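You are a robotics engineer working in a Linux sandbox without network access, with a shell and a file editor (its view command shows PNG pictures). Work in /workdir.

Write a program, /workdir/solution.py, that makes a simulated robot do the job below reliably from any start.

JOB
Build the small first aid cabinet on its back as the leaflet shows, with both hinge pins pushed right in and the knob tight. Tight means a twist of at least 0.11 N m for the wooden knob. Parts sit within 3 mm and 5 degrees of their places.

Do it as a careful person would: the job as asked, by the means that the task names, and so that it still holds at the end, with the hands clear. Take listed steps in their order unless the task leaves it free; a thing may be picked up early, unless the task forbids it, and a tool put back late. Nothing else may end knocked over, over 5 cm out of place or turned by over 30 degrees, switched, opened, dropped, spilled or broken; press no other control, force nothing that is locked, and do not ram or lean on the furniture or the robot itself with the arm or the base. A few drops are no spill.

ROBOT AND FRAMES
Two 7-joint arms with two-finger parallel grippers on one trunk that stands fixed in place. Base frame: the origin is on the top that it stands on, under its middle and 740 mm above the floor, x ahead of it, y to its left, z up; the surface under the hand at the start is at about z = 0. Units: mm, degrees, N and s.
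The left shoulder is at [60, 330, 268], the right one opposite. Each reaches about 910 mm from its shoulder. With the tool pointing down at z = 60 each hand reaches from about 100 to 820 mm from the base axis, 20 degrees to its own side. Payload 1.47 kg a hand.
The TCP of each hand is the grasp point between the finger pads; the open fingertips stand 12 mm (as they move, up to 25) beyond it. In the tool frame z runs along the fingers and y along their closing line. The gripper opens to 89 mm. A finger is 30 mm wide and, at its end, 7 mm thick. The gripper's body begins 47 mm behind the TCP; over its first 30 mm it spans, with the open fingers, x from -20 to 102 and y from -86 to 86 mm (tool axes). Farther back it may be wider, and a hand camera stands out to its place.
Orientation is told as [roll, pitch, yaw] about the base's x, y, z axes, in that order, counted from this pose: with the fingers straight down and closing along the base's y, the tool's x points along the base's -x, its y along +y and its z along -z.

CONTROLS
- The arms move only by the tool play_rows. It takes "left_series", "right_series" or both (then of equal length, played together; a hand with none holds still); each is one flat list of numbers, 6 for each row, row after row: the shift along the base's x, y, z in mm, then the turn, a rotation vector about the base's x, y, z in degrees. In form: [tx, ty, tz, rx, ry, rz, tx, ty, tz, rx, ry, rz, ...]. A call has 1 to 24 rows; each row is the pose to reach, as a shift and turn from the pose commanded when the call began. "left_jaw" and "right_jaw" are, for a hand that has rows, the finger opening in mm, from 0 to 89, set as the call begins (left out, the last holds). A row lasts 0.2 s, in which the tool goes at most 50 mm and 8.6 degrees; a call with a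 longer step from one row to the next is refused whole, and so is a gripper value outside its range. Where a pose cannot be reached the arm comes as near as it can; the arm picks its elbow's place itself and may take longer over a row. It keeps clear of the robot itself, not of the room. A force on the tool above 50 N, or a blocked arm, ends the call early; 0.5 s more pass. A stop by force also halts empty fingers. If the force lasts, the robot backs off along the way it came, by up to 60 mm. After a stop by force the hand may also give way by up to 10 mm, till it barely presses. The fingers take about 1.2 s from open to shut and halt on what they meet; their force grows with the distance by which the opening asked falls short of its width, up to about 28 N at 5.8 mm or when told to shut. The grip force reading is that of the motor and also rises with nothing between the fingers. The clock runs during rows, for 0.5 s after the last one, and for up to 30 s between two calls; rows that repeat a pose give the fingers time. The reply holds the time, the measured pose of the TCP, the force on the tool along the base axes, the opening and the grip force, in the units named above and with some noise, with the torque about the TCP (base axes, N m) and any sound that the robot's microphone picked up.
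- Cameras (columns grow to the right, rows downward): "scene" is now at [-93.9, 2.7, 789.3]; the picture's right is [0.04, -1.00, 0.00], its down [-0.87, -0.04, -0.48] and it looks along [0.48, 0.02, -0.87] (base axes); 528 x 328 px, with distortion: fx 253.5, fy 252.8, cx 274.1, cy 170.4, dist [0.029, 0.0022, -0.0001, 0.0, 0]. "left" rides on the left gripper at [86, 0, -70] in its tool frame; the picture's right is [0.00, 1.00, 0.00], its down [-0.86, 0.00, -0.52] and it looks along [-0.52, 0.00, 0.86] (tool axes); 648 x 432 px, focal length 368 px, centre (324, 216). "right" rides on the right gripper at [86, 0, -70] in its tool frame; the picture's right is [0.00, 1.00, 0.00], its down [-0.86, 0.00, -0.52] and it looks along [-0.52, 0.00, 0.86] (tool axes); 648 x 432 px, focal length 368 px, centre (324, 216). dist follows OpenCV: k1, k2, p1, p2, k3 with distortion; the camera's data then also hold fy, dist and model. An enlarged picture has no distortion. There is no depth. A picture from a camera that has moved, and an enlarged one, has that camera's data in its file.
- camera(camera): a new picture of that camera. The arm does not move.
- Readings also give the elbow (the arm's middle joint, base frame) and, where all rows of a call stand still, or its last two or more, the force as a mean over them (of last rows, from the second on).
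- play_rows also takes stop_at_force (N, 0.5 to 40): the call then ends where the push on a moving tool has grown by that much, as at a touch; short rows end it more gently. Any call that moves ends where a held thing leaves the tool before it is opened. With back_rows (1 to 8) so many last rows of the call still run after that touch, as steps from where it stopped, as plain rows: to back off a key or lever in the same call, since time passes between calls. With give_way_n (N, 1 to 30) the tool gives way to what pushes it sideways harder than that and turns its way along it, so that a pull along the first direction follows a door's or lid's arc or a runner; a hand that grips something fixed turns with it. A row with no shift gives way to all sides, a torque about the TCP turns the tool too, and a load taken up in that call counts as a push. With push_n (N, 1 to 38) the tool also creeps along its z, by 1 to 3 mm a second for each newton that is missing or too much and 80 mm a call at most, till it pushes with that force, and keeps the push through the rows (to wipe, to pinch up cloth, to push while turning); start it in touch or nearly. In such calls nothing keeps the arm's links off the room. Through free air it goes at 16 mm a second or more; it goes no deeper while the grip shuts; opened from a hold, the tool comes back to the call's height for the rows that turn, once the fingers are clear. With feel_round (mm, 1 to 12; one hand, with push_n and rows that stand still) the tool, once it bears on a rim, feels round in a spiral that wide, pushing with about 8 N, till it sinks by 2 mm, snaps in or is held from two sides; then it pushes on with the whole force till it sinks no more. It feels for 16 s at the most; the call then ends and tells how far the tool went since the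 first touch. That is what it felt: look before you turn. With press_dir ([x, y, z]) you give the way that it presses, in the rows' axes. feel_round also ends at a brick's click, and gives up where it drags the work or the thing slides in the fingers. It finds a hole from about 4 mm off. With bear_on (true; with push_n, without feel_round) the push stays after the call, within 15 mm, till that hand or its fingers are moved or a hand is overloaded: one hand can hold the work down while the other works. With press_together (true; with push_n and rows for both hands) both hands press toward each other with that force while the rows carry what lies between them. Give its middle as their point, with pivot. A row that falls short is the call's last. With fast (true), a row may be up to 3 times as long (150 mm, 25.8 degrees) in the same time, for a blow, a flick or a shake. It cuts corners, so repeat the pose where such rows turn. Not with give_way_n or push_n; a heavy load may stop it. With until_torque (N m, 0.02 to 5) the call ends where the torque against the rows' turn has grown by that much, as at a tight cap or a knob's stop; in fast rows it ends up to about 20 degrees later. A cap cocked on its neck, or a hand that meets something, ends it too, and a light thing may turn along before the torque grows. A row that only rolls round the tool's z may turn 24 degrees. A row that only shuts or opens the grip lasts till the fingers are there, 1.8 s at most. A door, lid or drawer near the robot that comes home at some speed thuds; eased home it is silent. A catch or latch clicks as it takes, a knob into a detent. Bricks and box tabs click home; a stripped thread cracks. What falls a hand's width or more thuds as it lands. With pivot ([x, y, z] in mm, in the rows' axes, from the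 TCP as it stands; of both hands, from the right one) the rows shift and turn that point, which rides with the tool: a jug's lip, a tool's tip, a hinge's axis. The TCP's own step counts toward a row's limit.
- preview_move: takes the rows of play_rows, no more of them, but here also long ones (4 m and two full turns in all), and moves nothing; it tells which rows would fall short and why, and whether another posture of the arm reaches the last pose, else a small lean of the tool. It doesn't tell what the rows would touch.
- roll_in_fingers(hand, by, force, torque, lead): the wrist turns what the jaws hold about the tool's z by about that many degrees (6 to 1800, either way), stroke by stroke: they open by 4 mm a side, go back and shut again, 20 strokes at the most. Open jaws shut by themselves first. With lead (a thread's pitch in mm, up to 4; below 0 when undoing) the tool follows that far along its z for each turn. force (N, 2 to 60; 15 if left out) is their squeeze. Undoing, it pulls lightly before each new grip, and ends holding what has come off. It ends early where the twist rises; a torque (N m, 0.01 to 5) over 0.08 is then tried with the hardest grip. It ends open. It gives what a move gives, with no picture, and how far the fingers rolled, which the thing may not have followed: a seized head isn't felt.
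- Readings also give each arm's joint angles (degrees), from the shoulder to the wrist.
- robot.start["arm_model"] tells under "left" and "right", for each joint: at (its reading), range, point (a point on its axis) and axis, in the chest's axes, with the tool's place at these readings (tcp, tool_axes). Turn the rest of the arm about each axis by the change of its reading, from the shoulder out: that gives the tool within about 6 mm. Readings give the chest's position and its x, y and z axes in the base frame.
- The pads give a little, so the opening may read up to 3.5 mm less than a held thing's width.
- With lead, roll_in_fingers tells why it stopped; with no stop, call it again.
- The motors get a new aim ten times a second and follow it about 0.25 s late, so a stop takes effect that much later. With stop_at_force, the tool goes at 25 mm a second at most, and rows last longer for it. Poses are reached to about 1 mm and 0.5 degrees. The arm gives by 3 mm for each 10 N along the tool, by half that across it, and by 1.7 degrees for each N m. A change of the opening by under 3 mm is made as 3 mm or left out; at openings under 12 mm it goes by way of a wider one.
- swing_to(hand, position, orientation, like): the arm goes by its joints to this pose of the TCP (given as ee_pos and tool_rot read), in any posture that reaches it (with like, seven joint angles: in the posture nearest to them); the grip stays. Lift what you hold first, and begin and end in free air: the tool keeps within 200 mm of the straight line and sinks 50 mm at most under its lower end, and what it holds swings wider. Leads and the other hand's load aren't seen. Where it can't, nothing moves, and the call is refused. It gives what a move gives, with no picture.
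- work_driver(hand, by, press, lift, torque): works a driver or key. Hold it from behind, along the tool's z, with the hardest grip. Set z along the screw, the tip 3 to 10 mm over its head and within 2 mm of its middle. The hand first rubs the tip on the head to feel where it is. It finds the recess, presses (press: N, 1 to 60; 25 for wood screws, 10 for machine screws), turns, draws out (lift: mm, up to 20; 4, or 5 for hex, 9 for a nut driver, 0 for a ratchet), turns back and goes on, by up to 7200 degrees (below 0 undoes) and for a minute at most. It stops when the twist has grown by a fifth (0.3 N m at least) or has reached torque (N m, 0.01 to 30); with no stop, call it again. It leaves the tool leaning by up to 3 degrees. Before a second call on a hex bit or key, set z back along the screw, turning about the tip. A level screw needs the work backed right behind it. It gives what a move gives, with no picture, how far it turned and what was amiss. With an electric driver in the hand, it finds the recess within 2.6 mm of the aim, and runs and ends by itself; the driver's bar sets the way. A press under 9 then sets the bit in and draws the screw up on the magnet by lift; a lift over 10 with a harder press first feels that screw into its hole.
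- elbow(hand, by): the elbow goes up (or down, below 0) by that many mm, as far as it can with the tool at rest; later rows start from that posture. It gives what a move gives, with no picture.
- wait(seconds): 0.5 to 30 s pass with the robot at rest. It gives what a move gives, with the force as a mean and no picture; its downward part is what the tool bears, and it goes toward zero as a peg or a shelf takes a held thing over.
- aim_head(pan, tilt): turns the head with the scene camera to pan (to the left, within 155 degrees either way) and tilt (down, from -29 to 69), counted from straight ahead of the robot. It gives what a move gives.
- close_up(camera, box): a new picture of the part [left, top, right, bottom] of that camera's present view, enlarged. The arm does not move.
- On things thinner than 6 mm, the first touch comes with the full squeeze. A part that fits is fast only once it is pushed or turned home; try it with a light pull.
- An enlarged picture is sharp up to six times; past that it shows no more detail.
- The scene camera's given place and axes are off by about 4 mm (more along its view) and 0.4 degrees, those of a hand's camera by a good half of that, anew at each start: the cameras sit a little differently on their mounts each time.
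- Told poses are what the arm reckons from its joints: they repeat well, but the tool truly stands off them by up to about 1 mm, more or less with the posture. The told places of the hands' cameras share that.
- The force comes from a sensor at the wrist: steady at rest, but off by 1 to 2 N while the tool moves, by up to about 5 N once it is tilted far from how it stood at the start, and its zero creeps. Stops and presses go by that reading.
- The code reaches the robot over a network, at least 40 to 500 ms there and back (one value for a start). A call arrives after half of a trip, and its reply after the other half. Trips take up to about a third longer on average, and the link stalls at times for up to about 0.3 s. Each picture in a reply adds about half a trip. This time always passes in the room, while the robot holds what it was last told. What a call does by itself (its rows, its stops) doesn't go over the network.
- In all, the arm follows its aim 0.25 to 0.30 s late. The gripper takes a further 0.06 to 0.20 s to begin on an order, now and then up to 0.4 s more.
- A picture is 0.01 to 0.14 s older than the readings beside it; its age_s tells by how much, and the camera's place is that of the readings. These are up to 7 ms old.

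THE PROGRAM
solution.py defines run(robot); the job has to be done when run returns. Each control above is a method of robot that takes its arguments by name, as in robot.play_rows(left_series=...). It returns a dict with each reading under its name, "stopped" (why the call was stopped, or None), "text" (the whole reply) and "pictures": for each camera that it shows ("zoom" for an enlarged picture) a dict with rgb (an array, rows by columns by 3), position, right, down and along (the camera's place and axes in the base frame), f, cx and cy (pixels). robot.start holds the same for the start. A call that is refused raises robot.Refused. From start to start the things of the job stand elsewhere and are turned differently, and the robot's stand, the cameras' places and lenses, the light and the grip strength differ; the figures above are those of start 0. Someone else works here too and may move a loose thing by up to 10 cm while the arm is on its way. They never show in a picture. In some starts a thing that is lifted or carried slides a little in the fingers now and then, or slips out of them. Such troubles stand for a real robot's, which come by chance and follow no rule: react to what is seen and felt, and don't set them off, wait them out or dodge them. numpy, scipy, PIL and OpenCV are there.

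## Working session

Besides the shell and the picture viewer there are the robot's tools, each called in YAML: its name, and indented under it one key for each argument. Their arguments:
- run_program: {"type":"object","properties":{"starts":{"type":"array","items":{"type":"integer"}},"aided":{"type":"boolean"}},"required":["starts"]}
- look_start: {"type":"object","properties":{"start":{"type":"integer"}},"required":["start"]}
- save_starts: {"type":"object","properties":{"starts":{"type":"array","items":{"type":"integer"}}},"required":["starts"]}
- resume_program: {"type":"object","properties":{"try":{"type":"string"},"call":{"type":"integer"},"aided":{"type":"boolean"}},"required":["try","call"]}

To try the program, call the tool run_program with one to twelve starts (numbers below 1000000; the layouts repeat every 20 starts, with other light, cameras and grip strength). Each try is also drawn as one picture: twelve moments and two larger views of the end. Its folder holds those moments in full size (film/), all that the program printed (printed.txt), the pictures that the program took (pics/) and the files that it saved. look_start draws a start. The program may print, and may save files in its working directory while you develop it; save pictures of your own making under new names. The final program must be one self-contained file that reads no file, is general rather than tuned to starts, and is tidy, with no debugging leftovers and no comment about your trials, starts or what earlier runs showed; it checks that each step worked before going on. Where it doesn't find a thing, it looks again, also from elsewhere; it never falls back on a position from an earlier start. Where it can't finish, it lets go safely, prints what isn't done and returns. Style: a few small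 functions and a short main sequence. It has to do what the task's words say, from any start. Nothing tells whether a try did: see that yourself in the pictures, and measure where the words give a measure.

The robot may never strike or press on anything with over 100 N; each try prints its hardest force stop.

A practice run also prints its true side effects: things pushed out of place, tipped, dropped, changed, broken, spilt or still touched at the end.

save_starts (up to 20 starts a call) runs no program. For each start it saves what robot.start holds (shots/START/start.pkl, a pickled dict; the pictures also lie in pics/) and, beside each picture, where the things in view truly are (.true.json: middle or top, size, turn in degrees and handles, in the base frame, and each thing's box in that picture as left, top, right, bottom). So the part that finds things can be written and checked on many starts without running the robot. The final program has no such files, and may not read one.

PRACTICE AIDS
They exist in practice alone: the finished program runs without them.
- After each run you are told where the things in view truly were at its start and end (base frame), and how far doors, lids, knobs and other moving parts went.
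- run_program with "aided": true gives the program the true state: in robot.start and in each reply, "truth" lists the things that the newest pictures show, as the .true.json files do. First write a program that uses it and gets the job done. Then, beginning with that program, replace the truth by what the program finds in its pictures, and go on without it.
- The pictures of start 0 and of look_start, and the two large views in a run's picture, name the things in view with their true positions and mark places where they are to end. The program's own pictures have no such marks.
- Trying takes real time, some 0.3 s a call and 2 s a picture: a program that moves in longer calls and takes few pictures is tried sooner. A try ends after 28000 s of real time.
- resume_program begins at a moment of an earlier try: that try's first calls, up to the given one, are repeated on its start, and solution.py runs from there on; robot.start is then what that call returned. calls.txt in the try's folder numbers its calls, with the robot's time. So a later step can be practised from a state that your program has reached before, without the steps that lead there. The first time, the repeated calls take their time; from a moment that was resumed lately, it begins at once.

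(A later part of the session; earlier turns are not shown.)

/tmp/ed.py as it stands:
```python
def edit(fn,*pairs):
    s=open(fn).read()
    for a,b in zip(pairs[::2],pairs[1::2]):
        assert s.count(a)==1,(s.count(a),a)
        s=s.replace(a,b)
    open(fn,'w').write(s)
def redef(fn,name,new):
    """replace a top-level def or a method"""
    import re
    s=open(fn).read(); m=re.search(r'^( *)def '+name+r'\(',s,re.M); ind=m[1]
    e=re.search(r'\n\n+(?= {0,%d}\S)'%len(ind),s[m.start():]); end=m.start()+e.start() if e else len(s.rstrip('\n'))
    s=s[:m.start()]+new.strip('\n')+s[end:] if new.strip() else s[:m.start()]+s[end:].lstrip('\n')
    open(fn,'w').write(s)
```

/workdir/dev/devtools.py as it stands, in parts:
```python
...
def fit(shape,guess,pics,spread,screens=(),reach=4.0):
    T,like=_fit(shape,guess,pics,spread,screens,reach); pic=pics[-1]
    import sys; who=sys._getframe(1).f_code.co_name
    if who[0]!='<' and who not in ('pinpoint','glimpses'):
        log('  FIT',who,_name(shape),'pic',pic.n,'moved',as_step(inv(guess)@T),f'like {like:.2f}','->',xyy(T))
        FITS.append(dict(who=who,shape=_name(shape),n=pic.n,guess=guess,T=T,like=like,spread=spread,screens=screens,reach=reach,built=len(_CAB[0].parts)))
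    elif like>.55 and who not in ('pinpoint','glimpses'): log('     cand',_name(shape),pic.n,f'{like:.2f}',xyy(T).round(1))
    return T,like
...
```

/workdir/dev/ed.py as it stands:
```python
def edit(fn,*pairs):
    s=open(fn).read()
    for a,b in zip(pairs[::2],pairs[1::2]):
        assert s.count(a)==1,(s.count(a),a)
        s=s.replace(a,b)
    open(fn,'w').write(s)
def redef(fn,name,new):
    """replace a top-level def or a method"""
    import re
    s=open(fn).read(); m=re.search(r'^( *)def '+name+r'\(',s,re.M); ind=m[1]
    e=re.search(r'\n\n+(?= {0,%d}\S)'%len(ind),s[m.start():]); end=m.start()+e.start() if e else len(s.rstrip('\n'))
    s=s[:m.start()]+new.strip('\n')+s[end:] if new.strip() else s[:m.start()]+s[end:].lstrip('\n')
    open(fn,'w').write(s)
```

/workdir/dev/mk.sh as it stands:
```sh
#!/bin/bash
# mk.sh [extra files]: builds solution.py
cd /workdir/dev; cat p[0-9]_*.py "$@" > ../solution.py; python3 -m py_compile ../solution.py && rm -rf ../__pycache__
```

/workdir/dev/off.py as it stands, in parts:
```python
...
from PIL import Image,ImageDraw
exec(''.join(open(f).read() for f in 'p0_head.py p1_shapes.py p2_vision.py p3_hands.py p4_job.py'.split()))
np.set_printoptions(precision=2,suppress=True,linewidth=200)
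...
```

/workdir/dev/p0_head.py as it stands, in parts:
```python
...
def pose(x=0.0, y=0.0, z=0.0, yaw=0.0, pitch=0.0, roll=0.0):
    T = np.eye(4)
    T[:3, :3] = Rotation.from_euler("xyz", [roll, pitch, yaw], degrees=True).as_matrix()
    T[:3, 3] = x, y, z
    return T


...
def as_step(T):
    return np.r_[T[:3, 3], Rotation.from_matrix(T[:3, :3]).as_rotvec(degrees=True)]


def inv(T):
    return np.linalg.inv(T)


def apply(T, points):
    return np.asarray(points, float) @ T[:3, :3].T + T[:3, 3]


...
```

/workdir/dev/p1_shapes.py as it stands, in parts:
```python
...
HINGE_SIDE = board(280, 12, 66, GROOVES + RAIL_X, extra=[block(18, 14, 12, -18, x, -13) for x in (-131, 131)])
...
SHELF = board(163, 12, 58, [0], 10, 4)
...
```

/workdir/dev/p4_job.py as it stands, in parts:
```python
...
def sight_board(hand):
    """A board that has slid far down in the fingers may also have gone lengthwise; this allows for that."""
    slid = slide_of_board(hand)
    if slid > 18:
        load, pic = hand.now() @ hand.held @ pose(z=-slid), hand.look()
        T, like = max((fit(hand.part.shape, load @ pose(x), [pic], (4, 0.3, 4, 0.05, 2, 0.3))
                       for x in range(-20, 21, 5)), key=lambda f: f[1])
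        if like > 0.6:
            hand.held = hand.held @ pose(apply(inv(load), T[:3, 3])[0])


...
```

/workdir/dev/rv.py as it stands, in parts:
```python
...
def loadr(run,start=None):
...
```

```bash
cd /workdir/dev; cat > held3.py <<'EOF'
from rv import *
import time
P,D=loadr(83,450); pic=P[37]; load=pic.tool@pic.held@pose(z=-40)
cases=[('450',HINGE_SIDE,pic,load)]
P,D=loadr(79,415)
for f in D['fits']:
    if f['who']=='refit' and D['pics'][f['n']]['part']=='shelf':
        pic=P[f['n']]; H=pic.tool@pic.held
        c=[x for x in pic.truth if 'shelf' in x['name']]
        x=min(c,key=lambda x:np.linalg.norm(x['centre']-H[:3,3])); tr=apply(inv(H),x['centre']); dz=tr[2]+28.7
        print('415',f['n'],tr[0].round(1),dz.round(1))
        if abs(dz)>10:
            for e in (-4,0,4): cases.append((f'415:{f["n"]} e{e}',SHELF,pic,H@pose(z=dz+e)))
for name,shape,pic,load in cases:
    for spread,zs in (((4,0.3,4,0.05,2,0.3),(0,)),((4,0.3,4,0.05,0.5,0.3),(0,)),((4,0.3,2,0.05,0.5,0.3),(-4,0,4,8)),((4,0.3,2,0.05,2,0.3),(-4,0,4,8))):
        t=time.time()
        fs=sorted((fit(shape,load@pose(x,0,z),[pic],spread) for x in range(-20,21,5) for z in zs),key=lambda f:-f[1])
        print(name,spread,zs,[(as_step(inv(load)@T)[[0,2,4]].round(1).tolist(),round(l,2)) for T,l in fs[:2]],'%.1fs'%(time.time()-t))
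EOF
python3 held3.py
```

```text
415 7 14.0 -35.8
415 8 14.0 0.4
450 (4, 0.3, 4, 0.05, 2, 0.3) (0,) [([19.9, -8.3, -9.5], np.float64(0.62)), ([19.8, -8.2, -9.4], np.float64(0.62))] 0.1s
450 (4, 0.3, 4, 0.05, 0.5, 0.3) (0,) [([14.4, -2.7, -1.1], np.float64(0.48)), ([15.3, -4.0, -0.7], np.float64(0.45))] 0.1s
450 (4, 0.3, 2, 0.05, 0.5, 0.3) (-4, 0, 4, 8) [([8.3, 4.2, -0.9], np.float64(0.61)), ([8.2, 4.3, -0.9], np.float64(0.61))] 0.4s
450 (4, 0.3, 2, 0.05, 2, 0.3) (-4, 0, 4, 8) [([18.7, -7.0, -8.8], np.float64(0.63)), ([17.7, -5.9, -8.2], np.float64(0.63))] 0.4s
415:7 e-4 (4, 0.3, 4, 0.05, 2, 0.3) (0,) [([14.2, 3.1, -2.3], np.float64(0.84)), ([14.1, 3.1, -2.3], np.float64(0.84))] 0.1s
415:7 e-4 (4, 0.3, 4, 0.05, 0.5, 0.3) (0,) [([2.7, 0.1, -0.1], np.float64(0.62)), ([2.6, 0.1, -0.1], np.float64(0.62))] 0.1s
415:7 e-4 (4, 0.3, 2, 0.05, 0.5, 0.3) (-4, 0, 4, 8) [([13.7, 3.1, -0.7], np.float64(0.84)), ([13.7, 3.1, -0.7], np.float64(0.84))] 0.4s
415:7 e-4 (4, 0.3, 2, 0.05, 2, 0.3) (-4, 0, 4, 8) [([14.1, 3.2, -2.3], np.float64(0.84)), ([14.1, 3.2, -2.3], np.float64(0.84))] 0.4s
415:7 e0 (4, 0.3, 4, 0.05, 2, 0.3) (0,) [([14.1, -0.8, -2.3], np.float64(0.84)), ([14.1, -0.8, -2.3], np.float64(0.84))] 0.1s
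415:7 e0 (4, 0.3, 4, 0.05, 0.5, 0.3) (0,) [([14.0, -2.6, -0.4], np.float64(0.71)), ([14.0, -2.7, -0.3], np.float64(0.7))] 0.1s
415:7 e0 (4, 0.3, 2, 0.05, 0.5, 0.3) (-4, 0, 4, 8) [([13.7, -0.9, -0.7], np.float64(0.84)), ([13.7, -0.9, -0.7], np.float64(0.84))] 0.4s
415:7 e0 (4, 0.3, 2, 0.05, 2, 0.3) (-4, 0, 4, 8) [([14.1, -0.8, -2.3], np.float64(0.84)), ([14.1, -0.8, -2.3], np.float64(0.84))] 0.4s
415:7 e4 (4, 0.3, 4, 0.05, 2, 0.3) (0,) [([14.1, -5.1, -2.0], np.float64(0.84)), ([14.1, -4.8, -2.3], np.float64(0.84))] 0.1s
415:7 e4 (4, 0.3, 4, 0.05, 0.5, 0.3) (0,) [([13.9, -6.0, -0.5], np.float64(0.78)), ([13.9, -6.1, -0.5], np.float64(0.77))] 0.1s
415:7 e4 (4, 0.3, 2, 0.05, 0.5, 0.3) (-4, 0, 4, 8) [([13.7, -4.9, -0.7], np.float64(0.84)), ([13.7, -4.9, -0.7], np.float64(0.84))] 0.4s
415:7 e4 (4, 0.3, 2, 0.05, 2, 0.3) (-4, 0, 4, 8) [([14.1, -4.8, -2.3], np.float64(0.84)), ([14.1, -4.8, -2.3], np.float64(0.84))] 0.4s
```

```bash
cd /workdir/dev; cat > /tmp/e.py <<'EOF'
from ed import *
edit('p4_job.py','''        T, like = max((fit(hand.part.shape, load @ pose(x), [pic], (4, 0.3, 4, 0.05, 2, 0.3))
                       for x in range(-20, 21, 5)), key=lambda f: f[1])
        if like > 0.6:''','''        T, like = max((fit(hand.part.shape, load @ pose(x, 0, z), [pic], (4, 0.3, 2, 0.05, 0.5, 0.3))
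                       for x in range(-20, 21, 5) for z in (-4, 0, 4, 8)), key=lambda f: f[1])
        if like > 0.55:''')
EOF
PYTHONPATH=/tmp python3 /tmp/e.py; sed -n 426,700p p4_job.py
```

```text
    return hand, place


def fit_door(hands, cabinet, part, place, T):
    """With the door ajar and aslant, one knuckle feels for the side's; then the other comes down and the door shuts."""
    def hinged(x, lift, ajar=14, slant=0):
        knuckle = pose(121.5, -97, 72)
        return cabinet.pose @ knuckle @ pose(x, roll=ajar) @ pose(z=lift, pitch=slant) @ inv(knuckle) @ place

    hand, _ = fetch(hands, cabinet, part, T, place, pose(y=18))
    touch_down(hand, cabinet.pose @ place @ pose(y=18), force=5)
    hand.push((0, 0, 15), 15)
    hand.shift_load(hinged(-3.5, 20, slant=3), stride=8)
    if hand.push(-15 * hinged(0, 0)[:3, 2], 3, stride=2.2) or not hand.push(9 * cabinet.pose[:3, 0], 2, stride=1.2):
        raise Trouble("the door's knuckle does not find the side's")
    x = apply(inv(cabinet.pose) @ hand.now() @ hand.held, (121.5, -97, -6))[0] - 121.5
    rows = [*(hinged(x + 0.4, 5, slant=slant) for slant in (2.5, 2, 1.5, 1, 0.5, 0, 0)),
            *(hinged(x - 0.5, lift) for lift in (4, 3, 2, 1)),
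            *(hinged(x - 0.5, 1, ajar) for ajar in range(12, -1, -2))]
    hand.play([U @ inv(hand.held) for U in rows], stop_at_force=8)
    hand.push((0, 0, -4), 4, stride=1.2)
    if hand.offset(cabinet.pose @ place)[2] > 2:
        raise Trouble("the door does not lie flat")
    hand.let_go()
    return hand, place


def feed(hand, cabinet, place):
    """Pushes the held pin in short strokes as long as it gets on, watching the cabinet; gives what is left to go."""
    before, out = np.inf, hand.offset(cabinet.pose @ place)[0]
    while 7 < out < before - 1.5:
        hand.push(-5 * (cabinet.pose @ place)[:3, 0], 3.5, stride=1.8)
        cabinet.refit(hand, hand.look(), (5, 0.02, 0.2, 0.02, 0.02, 0.01))
        before, out = out, hand.offset(cabinet.pose @ place)[0]
    return out


def start_pin(hand, cabinet, place):
    """Feeds the held pin into both knuckles, and lets it go there."""
    view = inv(cabinet.pose) @ hand.now() @ hand.held
    for y, z in (0, 0.5), (0, 2.5), (0, -1.5), (1.5, 0.5), (-1.5, 0.5), (0, 4.5):
        line_up(hand, cabinet)
        axis = (cabinet.pose @ place)[:3, 0]
        hand.shift_load(cabinet.pose @ pose(0, 20, 34) @ place @ pose(31), stride=8)
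        hand.push((0, 0, -25), 6)  # the door lifts the tip of a pin that has come to droop
        hand.shift_load(pose(*58 * axis) @ cabinet.pose @ view, stride=8)
        hand.peck(cabinet.pose @ place @ pose(45, y, z) @ inv(hand.held), -2 * axis, 5)
        out = feed(hand, cabinet, place)
        if out < 16:
            return hand.let_go()
        hand.push(axis * (48 - out), 15)
        hand.push((0, 0, view[2, 3] - place[2, 3]), 15)
        hand.shift_load(cabinet.pose @ view, stride=8)
    raise Trouble("the pin does not go in")


def gap_in_brass(pic, T):
    """The length of the first break in the brass along a hinge, going outward from its knuckle."""
    y, x = np.mgrid[-5:5:0.5, -8:45:0.1]
    colours = pic.colours(pic.project(apply(T, np.dstack([x, y, 0 * x]))))
    brass = np.percentile(colours @ BRASS / (colours.mean(-1) + 40), 75, axis=0)
    end, again, *_ = *x[0, np.flatnonzero(np.diff(brass > brass[:40].mean() - 0.18))], 45, 45
    return 0 if end > 7.5 else again - end


def pin_gap(hand, cabinet, place):
    """How far a pin's head stands off its knuckle, seen from straight above; None if no pin is in."""
    hand.grip(60)
    hand.travel(hand.viewpoint((cabinet.pose @ place)[:3, 3], 190, 90, tilt=0))
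    pic, screens = hand.look(), cabinet.screens()
    cabinet.refit(hand, pic)
    gap = gap_in_brass(pic, cabinet.pose @ place)
    T, _ = fit(PIN, cabinet.pose @ place @ pose(gap), [pic], (1.5, 1.5, 1, 0.05, 0.3, 0.5), screens, reach=3)
    return gap if likeness(PIN, T, pic, screens, np.max) > 0.5 else None


def seat_pin(hand, cabinet, place):
    """Pushes a pin with the shut fingertips till no gap is left; a little farther, since the cabinet may give."""
    touch = min((pose(30, 0, 20, turn) for turn in (0, 180)), key=lambda U: abs(hand.twist(cabinet.pose @ place @ U)))
    for slack in (0.5, 1, 1.5, 2):
        gap = pin_gap(hand, cabinet, place)
        if gap is None:
            break
        if gap < slack:
            return
        T = cabinet.pose @ place
        hand.grip(0)
        hand.travel(T @ pose(gap + 5, 0, 40) @ touch)
        if not hand.push((0, 0, -40), 5):
            hand.push(-(gap + 8) * T[:3, 0], 5, stride=1.8)
            hand.push(5 * T[:3, 0], 15)
    raise Trouble("the pin does not go right in")


def fit_pin(hands, cabinet, part, place, T):
    """Starts a pin, unless it is in the knuckles already, and pushes it home."""
    hand = hands[0]
    if np.hypot(*apply(inv(cabinet.pose @ place), T[:3, 3])[1:]) > 5:
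        hand, _ = fetch(hands, cabinet, part, T, place, pose(-10))
        start_pin(hand, cabinet, place)
        cabinet.locate(hand)
    seat_pin(hand, cabinet, place)
    return hand, place


def stand_up(hand, cabinet, part, T):
    """Takes a fallen knob by its cap to where it first stood. Leaning far over, the hand sets it on its foot there;
    or, if it had to take it at too wide an angle for that, on its side."""
    holds, spins = [(62, 9, 0), (100, 9, 90), (158, 14, 96)], sorted(range(-180, 180, 10), key=abs)
    for (angle, depth, tilt), swing, spin in itertools.product(holds, (0, 50, -50), spins):
        lie, grasp = T @ pose(yaw=spin), pose(z=-depth, pitch=-angle) @ pose(z=19, yaw=180)
        rest = pose(*part.first[:2, 3], 21, hand.outward(part.first) + swing, tilt) @ pose(z=9)
        hand.way = [pose(z=140 - U[2, 3]) @ U for U in (lie, rest)] + [pose(z=12) @ rest]
        if (apply(lie @ grasp, hand_points())[:, 2].min() > 3
                and feasible(hand, cabinet, part, [U @ grasp for U in [lie, *hand.way, rest]])):
            take(hand, cabinet, part, lie, grasp)
            carry(hand, hand.way)
            hand.push((0, 0, -24), 2, stride=1.8)
            return hand.let_go()


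def fit_knob(hands, cabinet, part, place, T):
    """Sets the knob on the door's stud, unless it is there already, and turns it till it is tight."""
    hand, part.first = hands[0], T if part.first is None else part.first
    if toppled(T):
        stand_up(hand, cabinet, part, T)
        raise Trouble("the knob has fallen over")
    if distance(T, (cabinet.pose @ place)[:3, 3]) > 5:
        hand, place = fetch(hands, cabinet, part, T, place)
        insert(hand, cabinet, pose(z=6) @ place)
        T = hand.now() @ hand.held
        if hand.held[2, 2] < 0.995:  # a leaning hand cannot turn it
            hand.let_go()
    if not hand.part:
        take(hand, cabinet, part, pose(*T[:3, 3]), grasp_at(part, 180))
    hand.part, start = None, hand.now()
    for _ in range(5):
        hand.reading = hand.robot.roll_in_fingers(hand=hand.name, by=1800, force=15, torque=0.16, lead=1.0)
        if hand.reading["stopped"]:
            break
        hand.move(pose(z=(hand.now() - start)[2, 3]) @ start)
    if "twist" not in str(hand.reading["stopped"]) or hand.offset(cabinet.pose @ place)[2] > 4:
        raise Trouble("the knob does not come tight")
    hand.let_go()
    return hand, place


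def measure_door(hand, cabinet):
    """The door's pose; the cabinet's is taken from a corner of the back panel in the same picture."""
    for pic in lookouts(hand, apply(cabinet.pose, (220, -110, 0)), 365, tilt=-8):
        panel, panel_like = fit(PANEL_CORNER, cabinet.pose, [pic], LOOSE, reach=5)
        door, door_like = fit(DOOR, panel @ DOOR_PLACE, [pic], LOOSE, reach=5)
        if min(panel_like, door_like) > 0.35:
            cabinet.pose = pose(*panel[:2, 3], cabinet.pose[2, 3], yaw_of(panel))
            return pose(*door[:2, 3], (cabinet.pose @ DOOR_PLACE)[2, 3], yaw_of(door))
    raise Trouble("the door is not to be seen")


def straighten_door(hand, cabinet, slack):
    """The door has play, before and after it is pinned; if it is off its place, this slides it back by the cross."""
    door = measure_door(hand, cabinet)
    place, halfway = cabinet.pose @ DOOR_PLACE, pose(y=35)
    if distance(door @ halfway, (place @ halfway)[:3, 3]) > slack:
        straddle(hand, cabinet, DOOR_PART, door, grasp_at(DOOR_PART, -90))
        hand.grip(0)
        hand.play([place @ inv(door) @ hand.now()] * 3, stop_at_force=8)
        hand.let_go()
        raise Trouble("the door sits askew")


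# ---------------------------------------------------------------- the job

STAND, DOOR_PLACE = (330, 290), pose(z=78)
PLAIN_PART = Part("plain side", PLAIN_SIDE, (*STAND, 79), 0.88, 12, (0, -20), 11, [(0, -83, 104, 90)])
HINGE_PART = Part("hinge side", HINGE_SIDE, (*STAND, 79), 0.88, 12, (0, -20), 11,
                  [(-190, -83, 104, 90), (0, -83, 104, 90)])
END_PART = Part("end board", END_BOARD, (*STAND, 79), 0.8, 12, (0, -18), 66, [(-165, 0, 144, 90)], (0, 180))
SHELF_PART = Part("shelf", SHELF, (*STAND, 71), 0.8, 12, (0, -16), 66,
                  [(-175, 0, 86, 90), (-175, 0, 136, 90), (-126, 0, 136, 90)])
DIVIDER_PART = Part("divider", DIVIDER, (320, -470, 55), 0.68, 9, (0, -10), 58,
                    [(175, 72, 88, 90), (175, 72, 128, 90), (0, 72, 128, 90)], (0, 180))
RAIL_PART = Part("rail", RAIL, (190, -20, 12), 0.8, 12, (0, 14.5), 12, [(0, -125, 92, 0), (0, 0, 92, 0)], (0, 180))
DOOR_PART = Part("door", DOOR, (360, -280, 30), 0.75, 66, (0, 19), 12, [(0, 18, 104, 90)])
PIN_PART = Part("hinge pin", PIN, (240, -450, 13), 0.68, 12, (18, 20), 39,
                [(240, 0, 30, 0), (240, 0, 106, 0), (110, -70, 106, 0)])
KNOB_PART = Part("knob", KNOB, (480, -420, 30), 0.78, 30, (0, -1), 6, [(270, 70, 42, 0), (270, 70, 136, 0)], (0, 180))

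# In the leaflet's order: the hand that looks for the part, how it goes in, the part, and its place.
STEPS = [("left", fit_board, PLAIN_PART, pose(0, SIDE_Y, 66, 180)),
         ("left", fit_board, HINGE_PART, pose(0, -SIDE_Y, 66)),
         *(("left", fit_board, END_PART, pose(x, 0, 66, 90)) for x in END_X[::-1]),
         *(("left", fit_board, SHELF_PART, pose(x, 0, 58, 90 * np.sign(x))) for x in SHELF_X),
         ("right", fit_board, DIVIDER_PART, pose(0, 0, 50)),
         *(("right", fit_board, RAIL_PART, pose(x, 0, 66, 90)) for x in RAIL_X),
         ("right", fit_door, DOOR_PART, DOOR_PLACE),
         ("right", fit_pin, PIN_PART, pose(140, -97, 72)),
         ("right", fit_pin, PIN_PART, pose(-140, -97, 72, 180)),
         ("right", fit_knob, KNOB_PART, pose(0, 70.5, 108, 90))]


def persist(hands, action, attempts=10):
    """Tries an action again, with empty hands, as long as it meets trouble."""
    for attempt in range(attempts):
        try:
            for hand in hands:
                put_back(hand)
                hand.park()
            return action(attempt)
        except (Trouble, hands[0].robot.Refused) as trouble:
            last = trouble
    raise Trouble(last)


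def look_for(hand, cabinet, part, place, count, attempt):
    """Looks for a part where it was last held, where it waits, and round the cabinet; now and then in another order."""
    if part.shape is PIN and attempt and pin_gap(hand, cabinet, place) is not None:
        return cabinet.pose @ place
    searches = [(find, count), (hunt, part.area), (hunt, cabinet.pose[:3, 3])]
    if part.shape is KNOB and attempt:  # it may have fallen over by now, which a single picture does not tell
        del searches[0]
    if part.last is not None:
        searches.insert(0, (hunt, part.last[:3, 3]))
    if attempt % 3 == 2:
        searches.append(searches.pop(0))
    for look, clue in searches:
        T = look(hand, cabinet, part, clue, attempt // 2)
        if T is not None:
            return T
    raise Trouble(f"no {part.name} is to be seen")


def add(hands, cabinet, step, count, attempt):
    _, put_in, part, place = step
    if attempt:
        with suppress(Trouble):  # a door that has slipped may hide it
            cabinet.locate(hands[0])
    hand, place = put_in(hands, cabinet, part, place, look_for(hands[0], cabinet, part, place, count, attempt))
    check(hand, cabinet, part, place)
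    part.last = None


def true_up(hand, cabinet, attempt):
    """Sees to it that the door sits straight and that the pins so far fitted are still right in."""
    straighten_door(hand, cabinet, 1.6 + 0.15 * attempt)
    for shape, place in cabinet.parts:
        if shape is PIN:
            seat_pin(hand, cabinet, place)


def run(robot):
    leaflet, cabinet, to_do = Leaflet(), Cabinet(), list(STEPS)
    left, right = Hand(robot, "left", leaflet), Hand(robot, "right", leaflet)
    pairs = {"left": (left, right), "right": (right, left)}
    try:
        persist((right, left), lambda attempt: leaflet.locate(robot, pan=(0, 12, -12)[attempt % 3]))
        for hands in ((right, left), (left, right)):
            persist(hands, lambda attempt: calibrate(hands[0], cabinet))
        while to_do:
            hands, count = pairs[to_do[0][0]], sum(step[2] is to_do[0][2] for step in to_do)
            persist(hands, lambda attempt: add(hands, cabinet, to_do[0], count, attempt))
            if to_do.pop(0)[1] in (fit_door, fit_knob):
                persist(hands, lambda attempt: true_up(right, cabinet, attempt))
    except Trouble as trouble:
        print(f"Stopped: {trouble}. Not done: {', '.join(step[2].name for step in to_do) or 'the last check'}.")
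    try:
        persist((right, left), lambda attempt: right.park())
    except Trouble as trouble:
        print(f"The hands are not put aside: {trouble}.")
```

```bash
cd /workdir/dev; sed -n 1,185p p4_job.py
```

```text
# ---------------------------------------------------------------- finding things

@dataclass
class Part:
    name: str
    shape: Shape
    area: tuple            # where the search begins, at the height of the waiting part's origin
    sure: float            # the likeness that counts as found
    width: float           # between the fingers
    grasp: tuple           # the grasp point's x and z from the origin, along the hand's axes
    depth: float           # how far it goes into its place
    gates: list            # the (x, y, z, yaw) from the back panel that its way leads through; it turns at the last
    alike: tuple = (0,)    # turns that leave it the same
    first: object = None   # where it was first seen
    last: object = None    # where it was last held or missed, as long as it is not built in


LOOSE, TOPPLED, ANYHOW = (4, 4, 0.3, 0.1, 0.05, 2), (1, 4, 4, 8, 1, 0.1), (8, 8, 15, 3, 10, 5)
FLOORS = 0, 12, 18, 78, 90
LOOKOUTS = [(0, 0, 90), (0, 0, 180), (0, -110, 90), (0, 110, 90), (0, 0, 260), (110, 0, 180), (-80, 0, 135),
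            (80, -160, 135), (80, 160, 135), (0, -220, 180), (0, 220, 180)]


def lookouts(hand, point, away, skip=0, tilt=10):
    """Yields pictures of the surroundings of a point, from one side after the other."""
    hand.grip(89)
    for x, y, yaw in np.roll(LOOKOUTS, -skip, axis=0):
        view = hand.viewpoint(np.add(point, (x, y, 0)), away, yaw, tilt)
        with suppress(Blocked):
            if hand.reaches(89, view):
                hand.travel(view)
                yield hand.look()


def in_view(shape, T, pic):
    return pic.shows(apply(T, shape.seen_from(np.array([0, 0, 400.0]))[:, :3])).mean() > 0.8


def sightings(shape, height, pic, sure):
    """The level poses at a given height at which a picture shows the whole shape, the surest first."""
    fits = sorted((max((fit(shape, guess @ pose(yaw=turn), [pic], LOOSE) for turn in (0, 180)), key=lambda f: f[1])
                   for guess in search(shape, height, pic)), key=lambda f: -f[1])
    return [level(T) for T, like in fits if like > max(sure, 0.8 * fits[0][1]) and in_view(shape, T, pic)]


def mistaken(part, T, pics):
    """Whether what passes for an end board is as low as a shelf in the stand."""
    return part.shape is END_BOARD and abs(fit(END_BOARD, T, pics, (4, 4, 10, 0.1, 0.05, 2))[0][2, 3] - 71) < 3.5


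def find(hand, cabinet, part, count, skip):
    """The pose of a waiting part, if one is seen; of several the outermost, but of shelves the foremost."""
    found = []
    for pic in lookouts(hand, part.area, min(280 + np.ptp(part.shape.blocks[..., 0]), 420), skip):
        found += [T for T in sightings(part.shape, part.area[2], pic, part.sure)
                  if not cabinet.covers(T[:3, 3] * (1, 1, 0)) and not mistaken(part, T, [pic])
                  and all(distance(T, other[:3, 3]) > 10 for other in found)]
        if len(found) >= count:
            break
    return (min if part.shape is SHELF else max)(found[:count], key=cabinet.clearance, default=None)


def glimpses(part, pic, screens):
    """The likeliest poses, aslant or not and at any height, at which one picture shows a part."""
    lies = [np.eye(4), pose(yaw=180)]
    if part.shape is KNOB:
        lies[1:] = [pose(z=12) @ UPENDED, *(pose(0, 0, -14, yaw, 80) @ pose(z=10) for yaw in range(0, 360, 30))]
    fits = [fit(part.shape, guess @ lie, [pic], ANYHOW, screens, 6) for floor in (0, 20, 45, 70, 90)
            for guess in search(part.shape, floor - part.shape.blocks[:, 0, 2].min(), pic, count=4) for lie in lies]
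    return [T for T, like in sorted(fits, key=lambda f: -f[1])[:20]
            if like > 0.7 * part.sure and in_view(part.shape, T, pic)]


def settled(T):
    """The nearest pose in which a part can rest: level, or like a toppled knob."""
    heading, tilt = np.degrees([np.arctan2(T[1, 2], T[0, 2]), np.arccos(np.clip(T[2, 2], -1, 1))])
    return level(T) if tilt < 35 else pose(*T[:3, 3], heading, min((69, 90, 180), key=lambda rest: abs(rest - tilt)))


def toppled(T):
    return T[2, 2] < 0.7


def pinpoint(shape, T, pics, screens):
    """The pose near T that suits several pictures, settled if that does nearly as well, and its runner-up likeness."""
    def second(U):
        return sorted(likeness(shape, U, pic, screens) for pic in pics)[-2]

    T, _ = fit(shape, T, pics, ANYHOW, screens, 10)
    rest = settled(T)
    spread = (4, 4, 4, 8, 0.05, 0.05) if toppled(rest) else (4, 4, 4, 0.05, 0.05, 2)
    rest = settled(fit(shape, rest, pics, spread, screens)[0])
    heights = np.subtract(FLOORS, shape.blocks[:, 0, 2].min())
    for height in heights:
        if abs(rest[2, 3] - height) < 2.5 and not toppled(rest):
            rest[2, 3] = height
    T, like = max((T, second(T) * (shape not in (PIN, KNOB))), (rest, second(rest) + 0.08), key=lambda f: f[1])
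    return T if toppled(T) else pose(z=max(heights[0] - T[2, 3], 0)) @ T, like


def either_way_up(part, T, pics):
    """From above a knob has much the same outline upside down, but then the bore in its foot shows."""
    if part.shape is KNOB and not toppled(T) and max(fit(BORE, T, [pic], LOOSE, reach=3)[1] for pic in pics) > 0.8:
        return T @ UPENDED
    return T


def hunt(hand, cabinet, part, spot, skip):
    """The pose of a part that has strayed and may lie anyhow on anything near a spot, if two pictures agree on one."""
    screens, pics = cabinet.screens(), []
    for pic in lookouts(hand, (*spot[:2], 60), min(260 + np.ptp(part.shape.blocks[..., 0]), 420), skip, tilt=25):
        pics.append(pic)
        fits = [pinpoint(part.shape, T, pics, screens) for T in (glimpses(part, pic, screens) if pics[1:] else ())]
        sure = part.sure * np.interp(len(pics), (2, 4), (1.05, 0.85))
        fits = [(T, like) for T, like in fits if like > sure and distance(T, spot) < 300
                and not cabinet.includes(part.shape, T) and not mistaken(part, T, pics)]
        if fits:
            return either_way_up(part, max(fits, key=lambda f: f[1] - distance(f[0], spot) / 1000)[0], pics)
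    return None


class Cabinet:
    """What is built so far, and the pose of its back panel."""

    def __init__(self):
        self.parts, self.pose = [(PANEL, np.eye(4))], pose(350, 0, 12, -90)

    def covers(self, points):
        """Whether any of the points is in, under or within 4 mm of something that is built."""
        low, high = joined(self.parts).blocks.swapaxes(0, 1)
        p = apply(inv(self.pose), points).reshape(-1, 1, 3)
        return np.any(np.all(p < high + 4, -1) & np.all((p > low - 4)[..., :2], -1))

    def clearance(self, T):
        """How far a pose is from the back panel, seen from above."""
        return np.linalg.norm(np.maximum(abs(inv(self.pose) @ T)[:2, 3] - PANEL.blocks[0, 1, :2], 0))

    def screens(self):
        return [(self.pose, joined(self.parts).blocks)]

    def includes(self, shape, T):
        """Whether what passes for a shape at a pose is a piece of the cabinet."""
        low, high = joined(self.parts).blocks.swapaxes(0, 1)
        p = apply(inv(self.pose) @ T, shape.blocks[0].mean(0))
        return np.any(np.all((low - 2 < p) & (p < high + 2), -1))

    def locate(self, hand):
        top = max(place[2, 3] for _, place in self.parts)
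        shape = joined([(shape, pose(z=-top) @ place) for shape, place in self.parts])
        for pic in lookouts(hand, self.pose[:3, 3] + (0, 0, top), 420):
            poses = sightings(shape, self.pose[2, 3] + top, pic, 0.5)
            if poses:
                turn = 180 * (abs(wrap(yaw_of(poses[0]) - yaw_of(self.pose))) > 90)
                self.pose = poses[0] @ pose(z=-top, yaw=turn)
                return
        raise Trouble("the cabinet is not to be seen")

    def refit(self, hand, pic, spread=(3, 3, 0.2, 0.05, 0.05, 1)):
        """Brings the pose up to date from a close picture; tells whether that shows the cabinet."""
        load = [(hand.now() @ hand.held, hand.part.shape.blocks)] if hand.part else []
        T, _ = fit(joined(self.parts), self.pose, [pic], spread, load)
        shows = likeness(joined(self.parts), T, pic, load, np.max) > 0.25
        if shows:
            self.pose = pose(*T[:2, 3], self.pose[2, 3], yaw_of(T))
        return shows


def calibrate(hand, cabinet):
    """Learns how the camera sits on the hand from pictures of the bare back panel."""
    cabinet.locate(hand)
    pics = []
    for x, y, away, yaw, tilt in [(-60, 0, 340, 45, 5), (70, 30, 300, 45, 25), (0, 60, 280, 130, 15),
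                                  (-70, 0, 300, 180, 25), (70, -20, 330, 180, 10), (0, -50, 300, 240, 20)]:
        hand.move(hand.viewpoint(apply(cabinet.pose, (x * hand.side, y, 0)), away, yaw, tilt))
        pics.append(hand.look())
    error, T = fit_mount(PANEL, cabinet.pose, pics)
    if min(likeness(PANEL, T, pic) for pic in pics) < 0.6:
        raise Trouble("the pictures of the back panel disagree")
    hand.mount, cabinet.pose = hand.mount @ error, level(T)
    hand.grip(0)
    hand.move(hand.viewpoint(cabinet.pose[:3, 3], 200, 180))
    across, light = hand.light_across_fingers([-18])
    hand.mount = pose(y=-np.clip(across[~light[0]][[0, -1]].mean(), -3, 3)) @ hand.mount
```

```bash
cd /workdir/dev; ./mk.sh; awk 'length>120' ../solution.py; wc ../solution.py; python3 -m pyflakes ../solution.py 2>/dev/null; grep -n "truth\|open(\|pickle\|print(" ../solution.py; mkdir -p old/v75; cp p0_head.py p1_shapes.py p2_vision.py p3_hands.py p4_job.py ../solution.py old/v75/; rm -rf /workdir/__pycache__
```

```text
 1271  8234 61555 ../solution.py
1267:        print(f"Stopped: {trouble}. Not done: {', '.join(step[2].name for step in to_do) or 'the last check'}.")
1271:        print(f"The hands are not put aside: {trouble}.")
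```

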